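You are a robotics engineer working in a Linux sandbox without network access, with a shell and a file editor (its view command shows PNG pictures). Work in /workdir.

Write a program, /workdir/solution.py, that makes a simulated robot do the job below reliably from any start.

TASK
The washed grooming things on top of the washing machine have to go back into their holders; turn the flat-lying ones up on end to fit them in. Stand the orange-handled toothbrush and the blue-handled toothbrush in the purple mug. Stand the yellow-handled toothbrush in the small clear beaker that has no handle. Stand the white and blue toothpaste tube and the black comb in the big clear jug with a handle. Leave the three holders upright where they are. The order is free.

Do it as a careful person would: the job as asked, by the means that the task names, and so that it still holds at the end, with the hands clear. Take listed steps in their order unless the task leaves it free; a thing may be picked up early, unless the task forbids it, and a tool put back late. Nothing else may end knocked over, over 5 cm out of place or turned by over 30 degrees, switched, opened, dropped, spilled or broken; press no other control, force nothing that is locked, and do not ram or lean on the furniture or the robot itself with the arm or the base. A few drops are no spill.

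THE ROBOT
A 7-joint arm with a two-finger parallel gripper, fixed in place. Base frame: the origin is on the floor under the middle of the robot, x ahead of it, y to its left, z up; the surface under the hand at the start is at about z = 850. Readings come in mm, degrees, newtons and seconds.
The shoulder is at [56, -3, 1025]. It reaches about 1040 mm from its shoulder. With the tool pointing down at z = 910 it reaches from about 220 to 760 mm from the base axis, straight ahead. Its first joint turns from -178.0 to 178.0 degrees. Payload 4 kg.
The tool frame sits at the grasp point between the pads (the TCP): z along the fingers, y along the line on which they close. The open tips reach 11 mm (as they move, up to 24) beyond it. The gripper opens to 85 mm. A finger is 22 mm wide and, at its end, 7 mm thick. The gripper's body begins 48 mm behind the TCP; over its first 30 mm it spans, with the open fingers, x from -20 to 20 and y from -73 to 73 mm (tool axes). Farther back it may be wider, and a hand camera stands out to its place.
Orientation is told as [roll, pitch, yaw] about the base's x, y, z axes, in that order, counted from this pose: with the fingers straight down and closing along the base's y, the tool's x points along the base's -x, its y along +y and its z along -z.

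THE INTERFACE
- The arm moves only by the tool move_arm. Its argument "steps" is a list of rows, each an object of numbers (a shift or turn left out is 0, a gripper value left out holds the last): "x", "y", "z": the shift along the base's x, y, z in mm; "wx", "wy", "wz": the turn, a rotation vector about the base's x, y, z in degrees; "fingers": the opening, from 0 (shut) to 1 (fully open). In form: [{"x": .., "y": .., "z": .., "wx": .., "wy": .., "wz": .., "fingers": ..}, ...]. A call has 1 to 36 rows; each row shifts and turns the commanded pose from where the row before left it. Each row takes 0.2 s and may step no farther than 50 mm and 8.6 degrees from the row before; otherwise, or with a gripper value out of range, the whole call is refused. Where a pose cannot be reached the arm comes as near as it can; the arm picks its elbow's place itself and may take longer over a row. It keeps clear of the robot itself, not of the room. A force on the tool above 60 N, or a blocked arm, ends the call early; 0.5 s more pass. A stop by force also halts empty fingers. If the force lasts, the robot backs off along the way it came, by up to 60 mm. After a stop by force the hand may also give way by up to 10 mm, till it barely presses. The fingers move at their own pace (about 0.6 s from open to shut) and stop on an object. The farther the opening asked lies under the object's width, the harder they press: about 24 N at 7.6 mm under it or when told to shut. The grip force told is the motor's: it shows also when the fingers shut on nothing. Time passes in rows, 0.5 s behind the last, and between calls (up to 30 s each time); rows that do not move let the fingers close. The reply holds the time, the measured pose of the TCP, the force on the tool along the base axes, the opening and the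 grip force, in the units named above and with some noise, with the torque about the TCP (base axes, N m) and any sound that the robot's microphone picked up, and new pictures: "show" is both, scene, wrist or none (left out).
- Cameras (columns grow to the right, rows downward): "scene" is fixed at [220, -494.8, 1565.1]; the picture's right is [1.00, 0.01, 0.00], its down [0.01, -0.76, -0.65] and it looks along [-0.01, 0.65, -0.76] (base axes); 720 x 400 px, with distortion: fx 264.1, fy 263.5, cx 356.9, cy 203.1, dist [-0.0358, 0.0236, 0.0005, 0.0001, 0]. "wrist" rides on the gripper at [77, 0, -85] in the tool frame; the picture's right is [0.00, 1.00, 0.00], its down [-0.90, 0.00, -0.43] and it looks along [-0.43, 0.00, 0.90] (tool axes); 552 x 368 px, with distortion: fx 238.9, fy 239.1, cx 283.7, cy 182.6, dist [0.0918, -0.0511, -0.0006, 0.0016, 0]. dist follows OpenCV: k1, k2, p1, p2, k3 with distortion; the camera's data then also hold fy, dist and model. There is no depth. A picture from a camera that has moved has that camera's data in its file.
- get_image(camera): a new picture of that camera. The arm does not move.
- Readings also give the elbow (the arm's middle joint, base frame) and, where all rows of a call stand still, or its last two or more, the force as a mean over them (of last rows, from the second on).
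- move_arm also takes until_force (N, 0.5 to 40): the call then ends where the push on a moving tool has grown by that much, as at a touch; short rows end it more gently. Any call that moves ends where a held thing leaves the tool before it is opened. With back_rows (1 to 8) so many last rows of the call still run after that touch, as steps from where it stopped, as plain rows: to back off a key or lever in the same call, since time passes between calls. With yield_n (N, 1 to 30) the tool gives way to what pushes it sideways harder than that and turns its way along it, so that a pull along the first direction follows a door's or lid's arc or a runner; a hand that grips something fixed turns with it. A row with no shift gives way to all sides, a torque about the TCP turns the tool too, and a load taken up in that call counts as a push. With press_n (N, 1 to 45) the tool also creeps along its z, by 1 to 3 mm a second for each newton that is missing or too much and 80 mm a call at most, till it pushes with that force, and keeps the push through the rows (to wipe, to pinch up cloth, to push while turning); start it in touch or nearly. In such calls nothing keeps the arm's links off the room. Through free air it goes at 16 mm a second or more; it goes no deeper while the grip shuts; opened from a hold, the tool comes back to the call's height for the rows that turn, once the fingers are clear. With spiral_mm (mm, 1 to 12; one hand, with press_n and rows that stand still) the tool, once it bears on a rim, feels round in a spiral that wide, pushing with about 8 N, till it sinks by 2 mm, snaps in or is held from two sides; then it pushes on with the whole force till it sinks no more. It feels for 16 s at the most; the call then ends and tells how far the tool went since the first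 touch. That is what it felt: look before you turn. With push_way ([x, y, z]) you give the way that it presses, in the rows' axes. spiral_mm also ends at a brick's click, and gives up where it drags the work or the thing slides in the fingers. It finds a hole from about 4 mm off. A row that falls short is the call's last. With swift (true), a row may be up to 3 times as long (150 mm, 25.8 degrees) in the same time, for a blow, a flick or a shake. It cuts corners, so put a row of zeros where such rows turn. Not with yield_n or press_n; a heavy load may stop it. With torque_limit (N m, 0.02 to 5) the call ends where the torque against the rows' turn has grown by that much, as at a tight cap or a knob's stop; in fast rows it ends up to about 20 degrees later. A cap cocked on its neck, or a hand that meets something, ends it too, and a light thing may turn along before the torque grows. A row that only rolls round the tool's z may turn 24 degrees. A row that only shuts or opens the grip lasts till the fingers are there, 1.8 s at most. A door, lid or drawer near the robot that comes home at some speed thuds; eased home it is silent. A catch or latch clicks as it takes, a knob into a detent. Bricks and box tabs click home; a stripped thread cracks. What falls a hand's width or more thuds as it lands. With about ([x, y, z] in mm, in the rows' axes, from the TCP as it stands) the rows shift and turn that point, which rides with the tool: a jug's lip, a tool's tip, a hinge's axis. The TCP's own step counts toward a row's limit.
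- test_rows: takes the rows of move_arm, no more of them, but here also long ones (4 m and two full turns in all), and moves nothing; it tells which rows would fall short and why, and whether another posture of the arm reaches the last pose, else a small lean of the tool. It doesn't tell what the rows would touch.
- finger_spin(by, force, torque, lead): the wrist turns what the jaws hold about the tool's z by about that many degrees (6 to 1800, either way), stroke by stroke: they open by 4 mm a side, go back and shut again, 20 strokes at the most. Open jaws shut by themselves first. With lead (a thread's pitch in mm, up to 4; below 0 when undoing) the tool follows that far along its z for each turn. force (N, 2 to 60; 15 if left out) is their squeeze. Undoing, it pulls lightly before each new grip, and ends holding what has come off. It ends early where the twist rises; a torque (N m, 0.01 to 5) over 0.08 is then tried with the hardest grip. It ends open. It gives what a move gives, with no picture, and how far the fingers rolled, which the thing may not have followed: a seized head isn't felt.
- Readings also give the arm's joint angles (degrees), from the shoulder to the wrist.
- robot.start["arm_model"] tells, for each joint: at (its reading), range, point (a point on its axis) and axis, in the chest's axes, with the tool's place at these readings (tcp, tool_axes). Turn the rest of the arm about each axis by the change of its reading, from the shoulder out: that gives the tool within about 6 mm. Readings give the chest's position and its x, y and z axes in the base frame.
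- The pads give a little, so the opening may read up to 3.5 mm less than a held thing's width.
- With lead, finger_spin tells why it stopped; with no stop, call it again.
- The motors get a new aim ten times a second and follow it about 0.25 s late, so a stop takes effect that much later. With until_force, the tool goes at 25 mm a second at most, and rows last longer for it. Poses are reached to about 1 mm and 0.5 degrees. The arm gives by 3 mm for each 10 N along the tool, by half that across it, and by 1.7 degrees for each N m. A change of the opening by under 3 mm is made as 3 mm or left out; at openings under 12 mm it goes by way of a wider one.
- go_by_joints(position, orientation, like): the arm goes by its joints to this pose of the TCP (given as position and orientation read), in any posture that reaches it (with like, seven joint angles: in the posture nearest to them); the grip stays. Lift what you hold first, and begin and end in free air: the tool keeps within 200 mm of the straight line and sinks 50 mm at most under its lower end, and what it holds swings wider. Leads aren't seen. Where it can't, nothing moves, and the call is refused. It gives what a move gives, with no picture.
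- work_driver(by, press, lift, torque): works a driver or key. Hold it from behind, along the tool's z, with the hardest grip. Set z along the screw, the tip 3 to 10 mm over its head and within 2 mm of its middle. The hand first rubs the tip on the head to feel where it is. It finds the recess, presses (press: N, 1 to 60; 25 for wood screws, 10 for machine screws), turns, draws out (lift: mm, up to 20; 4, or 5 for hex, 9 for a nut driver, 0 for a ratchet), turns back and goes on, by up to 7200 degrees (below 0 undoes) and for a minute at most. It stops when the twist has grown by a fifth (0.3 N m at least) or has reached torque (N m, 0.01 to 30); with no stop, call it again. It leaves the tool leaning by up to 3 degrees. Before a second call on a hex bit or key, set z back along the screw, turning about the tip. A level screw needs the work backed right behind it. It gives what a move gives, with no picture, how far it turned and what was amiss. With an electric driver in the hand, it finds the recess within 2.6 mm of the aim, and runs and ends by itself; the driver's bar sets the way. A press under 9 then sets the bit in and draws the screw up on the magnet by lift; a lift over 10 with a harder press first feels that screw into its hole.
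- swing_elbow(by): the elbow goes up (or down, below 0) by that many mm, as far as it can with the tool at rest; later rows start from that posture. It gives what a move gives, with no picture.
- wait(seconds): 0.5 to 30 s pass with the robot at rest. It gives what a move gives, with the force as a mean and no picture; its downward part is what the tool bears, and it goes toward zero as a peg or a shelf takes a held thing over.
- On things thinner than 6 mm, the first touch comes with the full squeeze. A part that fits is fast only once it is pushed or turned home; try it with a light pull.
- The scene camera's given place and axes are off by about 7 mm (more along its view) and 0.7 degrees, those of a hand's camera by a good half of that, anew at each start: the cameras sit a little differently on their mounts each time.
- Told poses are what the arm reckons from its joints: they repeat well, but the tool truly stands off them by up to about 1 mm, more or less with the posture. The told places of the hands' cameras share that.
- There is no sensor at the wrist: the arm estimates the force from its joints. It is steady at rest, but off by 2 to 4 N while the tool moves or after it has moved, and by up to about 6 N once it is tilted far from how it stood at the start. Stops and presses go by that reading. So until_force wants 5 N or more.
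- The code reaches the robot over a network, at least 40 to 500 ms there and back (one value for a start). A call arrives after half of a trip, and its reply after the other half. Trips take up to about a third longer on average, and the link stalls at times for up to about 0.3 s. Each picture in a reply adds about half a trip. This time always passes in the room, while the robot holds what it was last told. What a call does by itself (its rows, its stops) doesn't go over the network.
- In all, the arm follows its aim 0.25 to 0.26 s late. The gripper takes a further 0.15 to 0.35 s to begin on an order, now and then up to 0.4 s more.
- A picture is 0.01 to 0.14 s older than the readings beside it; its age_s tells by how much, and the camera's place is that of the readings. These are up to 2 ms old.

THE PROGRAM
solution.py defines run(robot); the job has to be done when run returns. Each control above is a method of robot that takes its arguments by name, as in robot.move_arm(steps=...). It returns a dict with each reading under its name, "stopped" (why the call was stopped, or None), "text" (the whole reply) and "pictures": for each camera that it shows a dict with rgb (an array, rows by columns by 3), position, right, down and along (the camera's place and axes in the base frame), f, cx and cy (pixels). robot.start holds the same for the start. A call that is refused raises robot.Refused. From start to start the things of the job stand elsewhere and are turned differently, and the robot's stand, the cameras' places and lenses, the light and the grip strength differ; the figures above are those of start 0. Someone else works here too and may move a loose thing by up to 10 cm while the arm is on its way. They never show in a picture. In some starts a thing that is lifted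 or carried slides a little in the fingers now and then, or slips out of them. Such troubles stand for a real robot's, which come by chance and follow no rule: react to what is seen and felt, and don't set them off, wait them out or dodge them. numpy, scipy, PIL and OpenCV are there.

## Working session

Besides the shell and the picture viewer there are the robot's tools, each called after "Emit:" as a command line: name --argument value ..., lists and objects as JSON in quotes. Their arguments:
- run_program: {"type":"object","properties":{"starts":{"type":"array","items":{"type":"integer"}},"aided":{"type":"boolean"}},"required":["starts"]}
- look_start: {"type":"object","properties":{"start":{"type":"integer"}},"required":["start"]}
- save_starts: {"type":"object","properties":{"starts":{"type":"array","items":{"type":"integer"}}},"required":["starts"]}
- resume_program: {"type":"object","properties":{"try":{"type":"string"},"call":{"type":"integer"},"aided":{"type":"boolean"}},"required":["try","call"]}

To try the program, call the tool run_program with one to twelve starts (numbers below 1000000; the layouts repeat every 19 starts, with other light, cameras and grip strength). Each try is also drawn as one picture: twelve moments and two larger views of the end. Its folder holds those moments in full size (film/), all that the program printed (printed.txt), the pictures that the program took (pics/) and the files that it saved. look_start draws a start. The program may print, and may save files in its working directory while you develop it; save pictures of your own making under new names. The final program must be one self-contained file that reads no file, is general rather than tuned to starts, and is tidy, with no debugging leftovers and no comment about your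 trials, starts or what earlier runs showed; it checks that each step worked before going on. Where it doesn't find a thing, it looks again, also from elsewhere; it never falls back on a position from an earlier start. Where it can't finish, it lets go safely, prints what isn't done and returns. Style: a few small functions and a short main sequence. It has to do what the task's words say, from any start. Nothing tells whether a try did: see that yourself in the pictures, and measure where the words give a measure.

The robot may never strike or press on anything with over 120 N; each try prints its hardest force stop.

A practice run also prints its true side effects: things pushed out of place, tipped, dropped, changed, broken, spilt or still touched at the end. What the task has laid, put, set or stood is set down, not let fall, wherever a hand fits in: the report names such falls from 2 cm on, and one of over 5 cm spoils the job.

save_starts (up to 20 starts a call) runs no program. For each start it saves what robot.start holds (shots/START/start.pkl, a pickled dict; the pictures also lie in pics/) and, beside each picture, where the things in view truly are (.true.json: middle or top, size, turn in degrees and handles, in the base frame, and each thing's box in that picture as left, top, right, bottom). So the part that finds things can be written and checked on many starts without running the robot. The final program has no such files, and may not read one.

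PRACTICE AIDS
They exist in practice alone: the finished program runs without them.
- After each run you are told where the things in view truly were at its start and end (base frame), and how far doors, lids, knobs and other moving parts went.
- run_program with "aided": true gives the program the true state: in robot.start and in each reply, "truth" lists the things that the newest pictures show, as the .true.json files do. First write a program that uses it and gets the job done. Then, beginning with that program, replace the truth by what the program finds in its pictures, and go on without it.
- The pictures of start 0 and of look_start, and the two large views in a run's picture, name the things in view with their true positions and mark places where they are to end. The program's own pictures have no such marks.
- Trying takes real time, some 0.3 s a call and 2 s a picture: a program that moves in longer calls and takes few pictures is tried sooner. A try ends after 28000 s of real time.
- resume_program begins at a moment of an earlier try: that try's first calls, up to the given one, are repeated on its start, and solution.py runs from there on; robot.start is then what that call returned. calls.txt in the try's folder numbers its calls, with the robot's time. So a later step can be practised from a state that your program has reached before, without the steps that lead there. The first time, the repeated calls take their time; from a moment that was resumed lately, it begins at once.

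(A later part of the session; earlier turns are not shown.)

View /workdir/v58a.png

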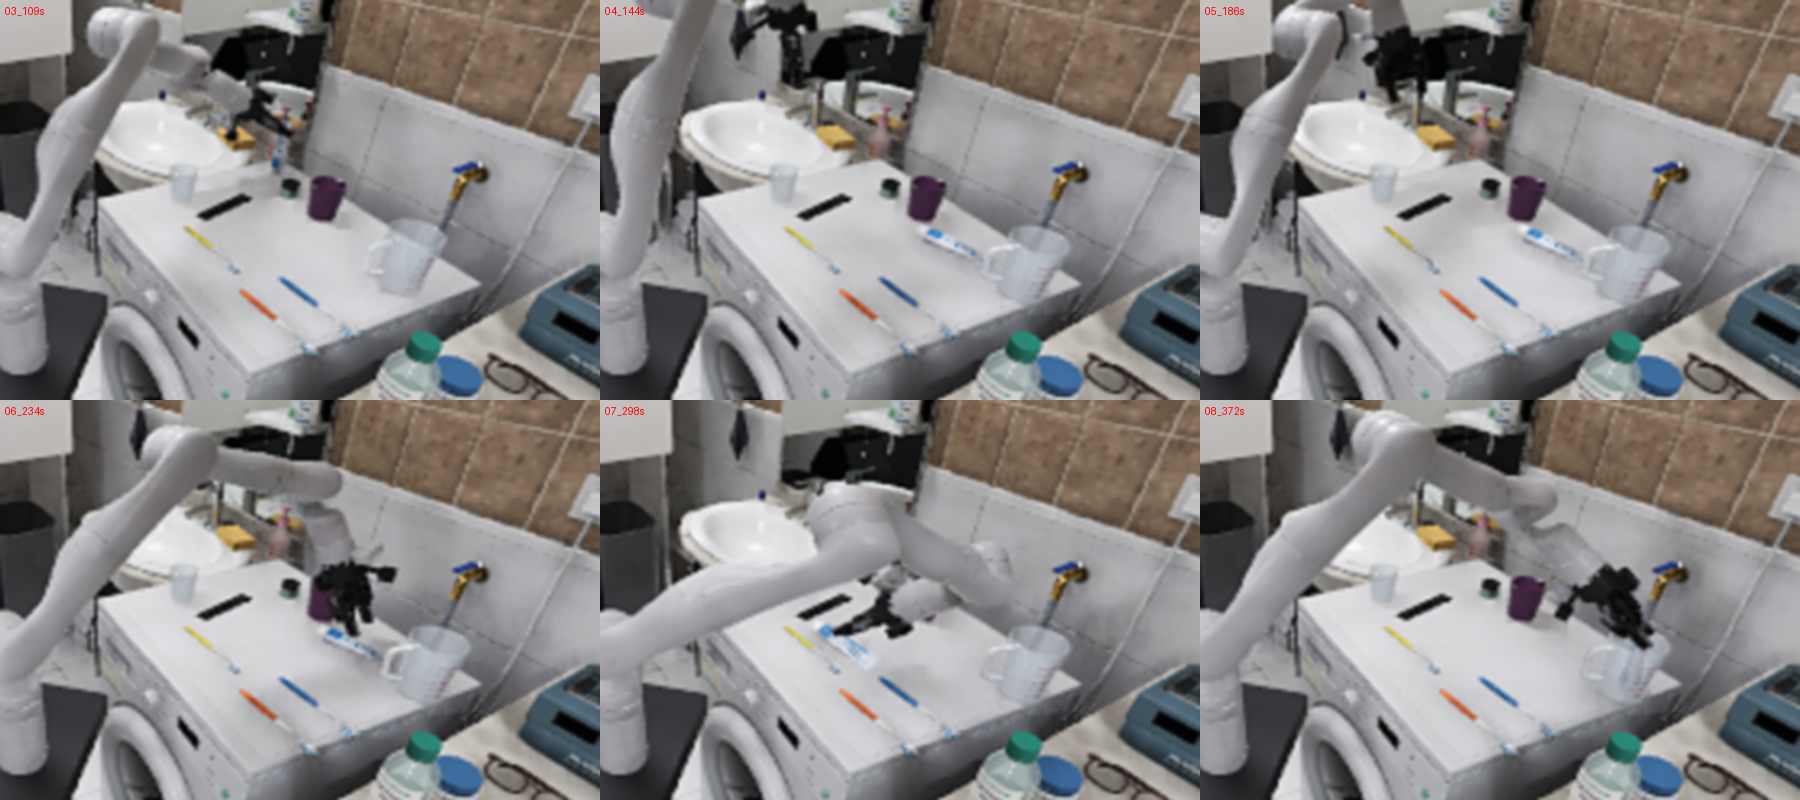

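View /workdir/runs/031_start53/film.png

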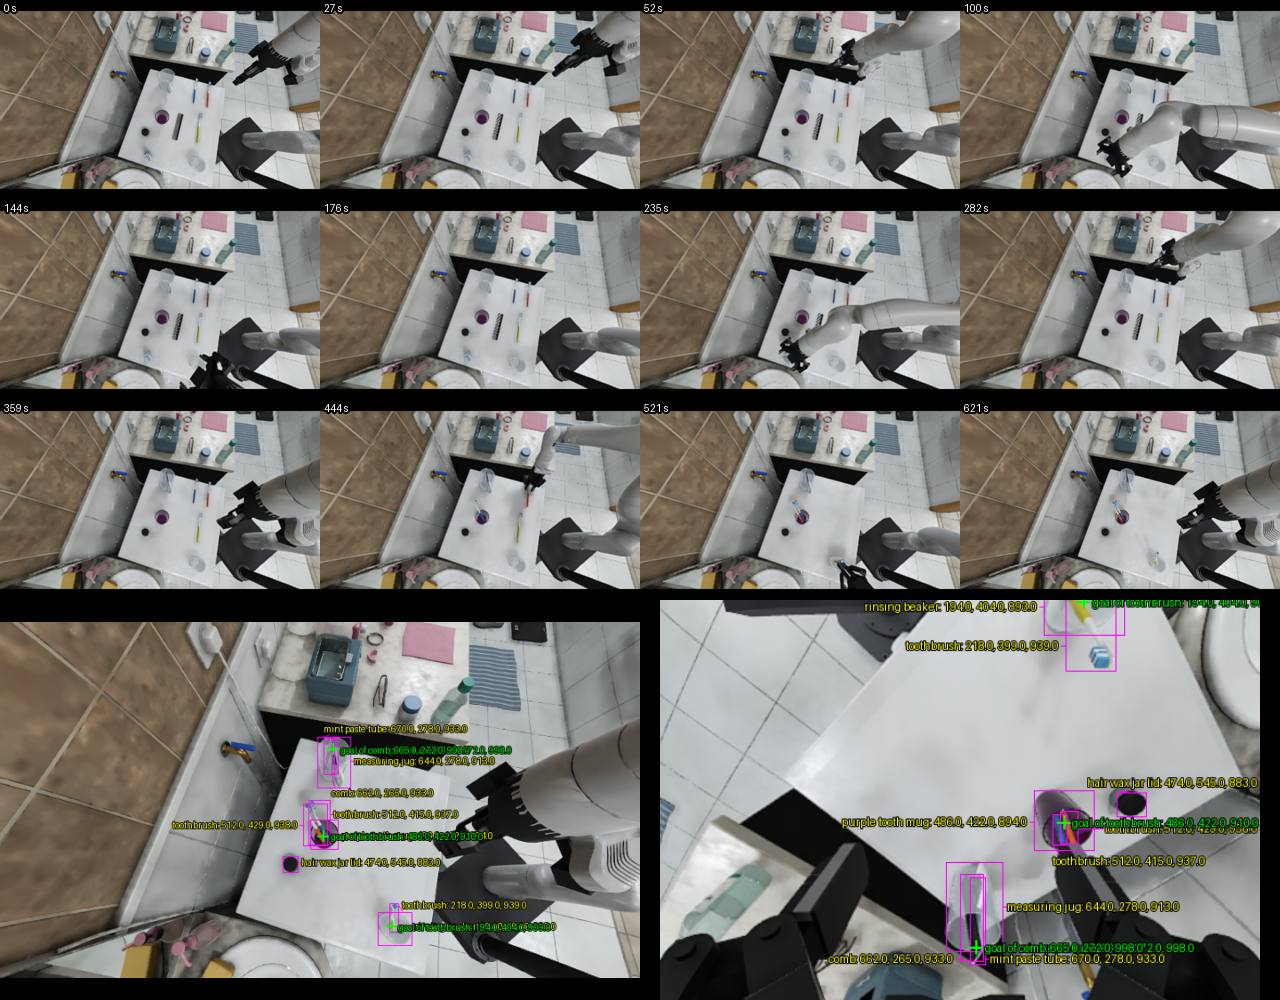

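```bash
cd /workdir && sed -n 800,1190p main.py; grep -nE "open\(|pickle|truth|import os|sleep|start [0-9]|debug" solution.py; for s in $(seq 48 59); do cmp -s solution.py runs/031_start$s/solution.py && echo -n "$s same; "; grep -c Setback runs/031_start$s/printed.txt; done
```

```text
        self.grip = self.held = None        # how it was taken, and its pose in the tool frame as last seen

    @property
    def pose(self):
        return tool_pose(self.reply)

    @property
    def opening(self):
        return self.reply["width"]

    @property
    def holds(self):
        return self.reply["finger_force"] > 2.5 and self.opening > 1.5

    def above(self, pose):
        return place(self.pose)[2] - place(pose)[2]

    def call(self, control, **arguments):
        try:
            self.reply = getattr(self.robot, control)(**arguments)
        except self.robot.Refused as refusal:
            raise Setback(f"a move was refused: {refusal}") from refusal
        if self.thing and not self.holds:
            self.thing = None
            raise Setback("it slipped out of the fingers")

    def follow(self, poses, **options):
        """Pass through the poses, one in each row. False if something stopped the arm."""
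        for part in np.array_split(poses, (len(poses) - 1) // 36 + 1):
            before = np.concatenate([[self.pose], part[:-1]])
            turns = Rotation.from_matrix((part @ np.linalg.inv(before))[:, :3, :3]).as_rotvec(degrees=True)
            rows = np.hstack([place(part) - place(before), turns]).tolist()
            self.call("move_arm", steps=[dict(zip(("x", "y", "z", "wx", "wy", "wz"), row)) for row in rows], **options)
            if self.reply["stopped"] or not close(self.pose, part[-1], 8, 2):
                self.call("wait", seconds=0.5)
                return False
        return True

    def move(self, goal, mm=25):
        if not self.follow(straight(self.pose, goal, mm, 6)):
            raise Setback("the arm did not get where it should")

    def feel(self, goal, mm):
        """Go gently toward the goal. False if the hand or its load met something on the way."""
        return self.follow(straight(self.pose, goal, mm, 2), until_force=6)

    def travel(self, goal, ceiling, obstacles=(), roughly=False):
        """Rise above the ceiling and go to over the goal, above any obstacles. The hand points down in a long turn."""
        body = hand_body(self.opening)
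        if self.thing:
            body = np.vstack([body, moved(self.thing.body, self.held)])
        stops = [aloft(pose, body, ceiling) for pose in (self.pose, goal)]
        a, b = map(stance, stops)
        if abs(a[3] - b[3]) > 120:
            stops[1:1] = [frame(facing(bearing(a + b) + end[3] - bearing(end), 0), (a + b)[:3] / 2) for end in (a, b)]
        path = np.concatenate([straight(*leg, 28, 5.5) for leg in zip(stops, stops[1:])])
        for _ in range(2):
            path = aloft(within_reach(path), body, ceiling, obstacles)
        rise = within_reach(straight(self.pose, aloft(self.pose, body, ceiling, obstacles), 28, 5.5))
        path = np.concatenate([[self.pose], rise, path])
        if not self.follow(np.concatenate([straight(*step, 45, 6) for step in zip(path, path[1:])])) and not roughly:
            raise Setback("the arm did not get where it should")

    def straighten(self, azimuth):
        """Take up a plain posture, with the elbow up and the hand high above the top."""
        self.call("go_by_joints", position=(430 * toward(azimuth) + (TOP + 350) * UP).tolist(),
                  orientation=[0, 0, azimuth - 40], like=[azimuth, 10, 0, 70, 0, 100, 140])

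    def open(self, opening):
        self.call("move_arm", steps=[{"fingers": min(opening / OPEN, 1.0)}])

    def close_on(self, thing):
        """Shut the fingers. On a soft thing they close in steps, only till they hold it firmly or can press no harder."""
        for opening in range(thing.width + 3, 0, -3) if thing.soft else [0]:
            self.open(opening)
            self.call("wait", seconds=0.5)
            if self.reply["finger_force"] > 18 or self.holds and self.opening > opening + 7:
                return

    def look(self):
        self.call("move_arm", steps=[{"z": 0.0}], show="wrist")
        return View(self.reply, self.mount)

    def look_from(self, poses, ceiling):
        views = []
        for pose in poses:
            self.travel(pose, ceiling, roughly=True)
            views.append(self.look())
        return views


# ---------------------------------------------------------------- looking

def sweep(arm, scene, stations=((30, 420, 0), (2, 430, 0), (-26, 440, 0), (-20, 540, -12), (5, 540, -12), (28, 540, -12))):
    """Pictures from high above the top, at stations given by bearing from its middle, distance from the base and tilt.

    The places and the hand's yaw change from one survey to the next.
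    """
    aside, angle = [(0, 20), (-7, 45), (7, 70)][scene.surveys % 3]
    azimuths, radii, tilts = (np.array(stations) + [bearing(place(scene.top)) + aside, 0, 0]).T
    poses = frame(facing(azimuths - angle, tilts), radii[:, None] * toward(azimuths) + (TOP + 340) * UP)
    return arm.look_from(poses, scene.ceiling())


def middle_of(item, pose):
    """The pose, shifted to the place on the top under the part by which the item is found."""
    return pose if isinstance(item, Holder) else shift(on_top(placed(pose, [item.middle * UP]))[0])


def find_top(arm, scene):
    """Calibrate the hand camera and find the top, looking again from over its likeliest place until it shows well."""
    views = []
    for _ in range(3):
        views += sweep(arm, scene, [(-25, 480, -10), (0, 480, -10), (25, 480, -10)])
        arm.mount = calibrate(views)
        for view in views:
            view.set_mount(arm.mount)
        scene.top, fit = locate_top(views)
        if fit > 1.3:
            return


def inspect(arm, scene, item, spot):
    """Take two close pictures of a spot from different sides. Gives the item's pose there, its fit and the pictures."""
    views = arm.look_from([viewpoint(spot, angle, arm.pose) for angle in (25, 90)], scene.ceiling())
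    places = scene.free_places(item, spot, 30)
    pose, fit = locate(item, views, places)
    if isinstance(item, Thing) and fit < PLAIN:
        pose, fit = max((pose, fit), locate_propped(item, views, places), key=lambda found: found[1])
    return pose, fit, views


def search(arm, scene, item, views):
    """Try the likeliest places in the views, with a close look unless a thing shows plainly, and keep the best find."""
    item.pose, best, places = None, item.least_fit, scene.free_places(item, scene.top, length(TOP_SIZE) / 2)
    for _ in range(4):
        pose, fit = locate(item, views, places)
        if item.pose is not None and fit < item.least_fit:
            break
        spot, seen_in = middle_of(item, pose), views
        if isinstance(item, Holder) or fit < PLAIN:
            pose, fit, seen_in = inspect(arm, scene, item, spot)
        if fit > best:
            item.pose, item.views, best = pose, seen_in, fit
        if best > item.least_fit + 0.1:
            break
        places = places[length(places - place(spot)[:2]) > 50]
    return item.pose is not None


def find_holder(arm, scene, holder, views):
    if search(arm, scene, holder, views) and holder.handle is not None:
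        holder.pose = locate_handle(holder, views + holder.views)


def seen_in_holder(thing):
    """Whether the last close pictures of its holder show the thing standing in it."""
    pose, fit = (None, 0) if thing.holder.pose is None else locate_stowed(thing, thing.holder.views)
    thing.pose = pose if fit > thing.faint_fit else None
    return thing.pose is not None


def find_thing(arm, scene, thing, views):
    """Find a thing in its holder or on the top. One that has been seen in its holder may now be behind its neighbour."""
    neighbour_shows = any(other.stowed and other.pose is not None for other in scene.neighbours(thing))
    if not (thing.stowed and (seen_in_holder(thing) or neighbour_shows)):
        thing.stowed = not search(arm, scene, thing, views) and seen_in_holder(thing)


def survey(arm, scene):
    """Find the holders, and each thing in its holder or on the top."""
    views = sweep(arm, scene)
    scene.surveys += 1
    for item in scene.found():
        item.pose = None
    for holder in scene.holders:
        find_holder(arm, scene, holder, views)
    for thing in sorted(scene.things, key=lambda thing: -thing.least_fit):
        find_thing(arm, scene, thing, views)
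    scene.clutter = locate_clutter(scene, views)


def still_there(holder, view):
    return holder_likeness(holder, on_top(around(holder.pose, 4, 2)), [view]).max() > holder.least_fit


def revisit(arm, scene, holder):
    """Look closely at a holder, searching for it if it has been moved, and at what has been put in it."""
    pose, fit, holder.views = inspect(arm, scene, holder, holder.pose)
    if fit > holder.least_fit and length(place(pose) - place(holder.pose)) < 12:
        holder.pose = frame(holder.pose[:3, :3], place(pose))
    else:
        find_holder(arm, scene, holder, sweep(arm, scene))
    if holder.pose is None:
        raise Setback(f"the {holder.name} is not to be seen")
    for thing in scene.things:
        if thing.holder is holder and thing.stowed:
            seen_in_holder(thing)


def follow_up(scene, thing, view):
    """Find a loose thing again near its last place."""
    places = scene.free_places(thing, middle_of(thing, thing.pose), 120)
    pose, fit = locate_loose(thing, [view], places, [lean_of(thing.pose)], trust=0.15)
    if fit < 0.7 * thing.least_fit:
        raise Setback("it is no longer where it was")
    thing.pose = pose


def check_load(arm, view):
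    """See how the thing sits in the hand now."""
    held, fit = locate_held(arm.thing, arm.grip.held, view)
    if fit < arm.thing.faint_fit:
        raise Setback("it sits badly in the fingers")
    arm.held = held


# ---------------------------------------------------------------- the job

def come_over(arm, scene, thing):
    """Bring the open hand just over the thing, checking on the way that it is still there. Gives the grip."""
    grip = plan_grip(scene, thing, arm.pose)
    for _ in range(4):
        arm.travel(grip.hand, scene.ceiling())
        arm.open(grip.opening)
        for height in [50] if stance(grip.hand)[4] < -30 else [130, 50]:
            arm.move(raised(grip.hand, height))
            follow_up(scene, thing, arm.look())
            before, grip = grip, plan_grip(scene, thing, grip.hand)
            if not close(before.hand, grip.hand, 12, 12) or before.opening != grip.opening:
                break
        else:
            return grip
    raise Setback("it does not stay in one place")


def touch_down(arm, thing, grip):
    """Feel for the top beside a lying thing, then rise just enough for the fingertips to close."""
    overhangs = arm.feel(raised(grip.hand, -10), 2)
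    if arm.above(grip.hand) > 6:
        raise Setback("the fingers met something")
    height = arm.above(grip.hand) + 0.8 + tip_reach(thing.width) - tip_reach(arm.opening)
    arm.move(raised(grip.hand, 0 if overhangs else min(height, 1)))


def pick(arm, scene, thing):
    """Come down gently around the thing and close the fingers on it."""
    grip = come_over(arm, scene, thing)
    lies = lean_of(thing.pose) > 85
    thing.grasps += (place(grip.hand),)
    arm.move(raised(grip.hand, 45))
    if not arm.feel(raised(grip.hand, 14 if lies else 0), 4):
        raise Setback("the fingers met something")
    if lies:
        touch_down(arm, thing, grip)
    arm.close_on(thing)
    if not arm.holds or not 3 < arm.opening < thing.width + 6:
        let_go(arm)
        raise Setback("the fingers missed it")
    arm.thing, arm.grip, arm.held, thing.pose = thing, grip, grip.held, None


def lift(arm):
    arm.move(raised(arm.pose, 40), 10)
    check_load(arm, arm.look())
    if not close(arm.held, arm.grip.held, 40, 20):
        raise Setback("it slid in the fingers")


def carry(arm, scene, goal):
    """Take the load to over the goal, no higher than need be, so that little harm is done if it slips."""
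    arm.travel(goal, scene.low_ceiling(arm.thing), scene.obstacles())


def set_aside(arm, scene, thing):
    """Draw the held thing out by its foot from whatever it touches, and set it down in a free place."""
    pose = plan_aside(scene, thing, arm.grip)
    goal, back = pose @ np.linalg.inv(arm.held), -30 * toward(bearing((arm.pose @ arm.held)[:3, 2]))
    arm.feel(shift(back * (lean_of(arm.pose @ arm.held) < 85) + 15 * UP) @ arm.pose, 5)
    carry(arm, scene, goal)
    arm.feel(raised(goal, -4), 4)
    if arm.above(goal) > 12:
        raise Setback("it met something on its way down")
    thing.pose, thing.grasps = pose, ()
    let_go(arm)


def let_go(arm):
    arm.thing = None
    arm.open(arm.opening + SPREAD)
    arm.move(arm.pose @ shift(-35 * UP), 12)


def line_up(arm, scene, thing):
    """Bring the load to beside its holder and check that neither has shifted. Gives the hand pose to set it in."""
    def goal():
        return plan_setting(scene, thing, arm.held, arm.opening + SPREAD, arm.pose)

    carry(arm, scene, plan_halt(scene, thing, arm.held, arm.pose, goal()))
    view = arm.look()
    if not still_there(thing.holder, view):
        revisit(arm, scene, thing.holder)
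        view = arm.look()
    check_load(arm, view)
    return goal()


def stand(arm, scene, thing):
    """Lower the held thing on to its holder's floor and let it go there."""
    for _ in range(3):
        goal = line_up(arm, scene, thing)
        carry(arm, scene, goal)
        if arm.feel(raised(goal, thing.holder.height + 8), 5):
            arm.feel(goal, 5)
        if arm.above(goal) < 30:
            thing.pose = arm.pose @ arm.held
            let_go(arm)
            return
        revisit(arm, scene, thing.holder)
        check_load(arm, arm.look())
    raise Setback("it does not go in")


def make_ready(arm, scene):
    """Set anything held back down where it was taken, and bring the open hand clear."""
    if arm.thing:
        if not close(arm.pose, arm.grip.hand, 50, 5):
            carry(arm, scene, arm.grip.hand)
        arm.feel(arm.grip.hand, 4)
        let_go(arm)
    arm.travel(arm.pose, scene.ceiling() + 60, roughly=True)
    arm.open(OPEN)
    arm.straighten(float(bearing(place(scene.top))))


def take_up(arm, scene, thing):
    """Get the thing into the hand with a grip that will do for its holder, setting it down in between if need be."""
    for _ in range(4):
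        pick(arm, scene, thing)
        if not arm.grip.makeshift:
            lift(arm)
            return
        set_aside(arm, scene, thing)
    raise Setback("no good grip can be had on it")


def put_away(arm, scene, thing):
    take_up(arm, scene, thing)
    stand(arm, scene, thing)
    make_ready(arm, scene)
    revisit(arm, scene, thing.holder)
    thing.stowed = seen_in_holder(thing)
    if not thing.stowed:
        raise Setback(f"it is not to be seen in the {thing.holder.name}")


def work(arm, scene):
    """See how things stand and put away what is left. True if there was nothing more to try."""
    make_ready(arm, scene)
    if not scene.found():
        find_top(arm, scene)
    survey(arm, scene)
    left = [thing for thing in scene.things if not thing.stowed and thing.tries < 8]
    for thing in sorted(left, key=lambda thing: thing.tries // 3):
        thing.tries += 1
        if thing.pose is not None and thing.holder.pose is not None and not thing.stowed:
            print(f"Putting the {thing.name} in the {thing.holder.name}.")
            put_away(arm, scene, thing)
    return not left


def run(robot):
    arm = Arm(robot)
    scene = Scene(arm.pose)
    for _ in range(20):
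        try:
            if work(arm, scene):
                break
        except Setback as setback:
            print(f"Setback: {setback}.")
    with suppress(Setback):
        make_ready(arm, scene)
    for thing in scene.things:
        if not thing.stowed:
            print(f"Not done: the {thing.name} is not standing in the {thing.holder.name}.")
868:    def open(self, opening):
874:            self.open(opening)
1024:        arm.open(grip.opening)
1089:    arm.open(arm.opening + SPREAD)
1131:    arm.open(OPEN)
48 same; 0
49 same; 0
50 same; 0
51 same; 0
52 same; 0
53 same; 1
54 same; 0
55 same; 0
56 same; 0
57 same; 0
58 same; 1
59 same; 0
```

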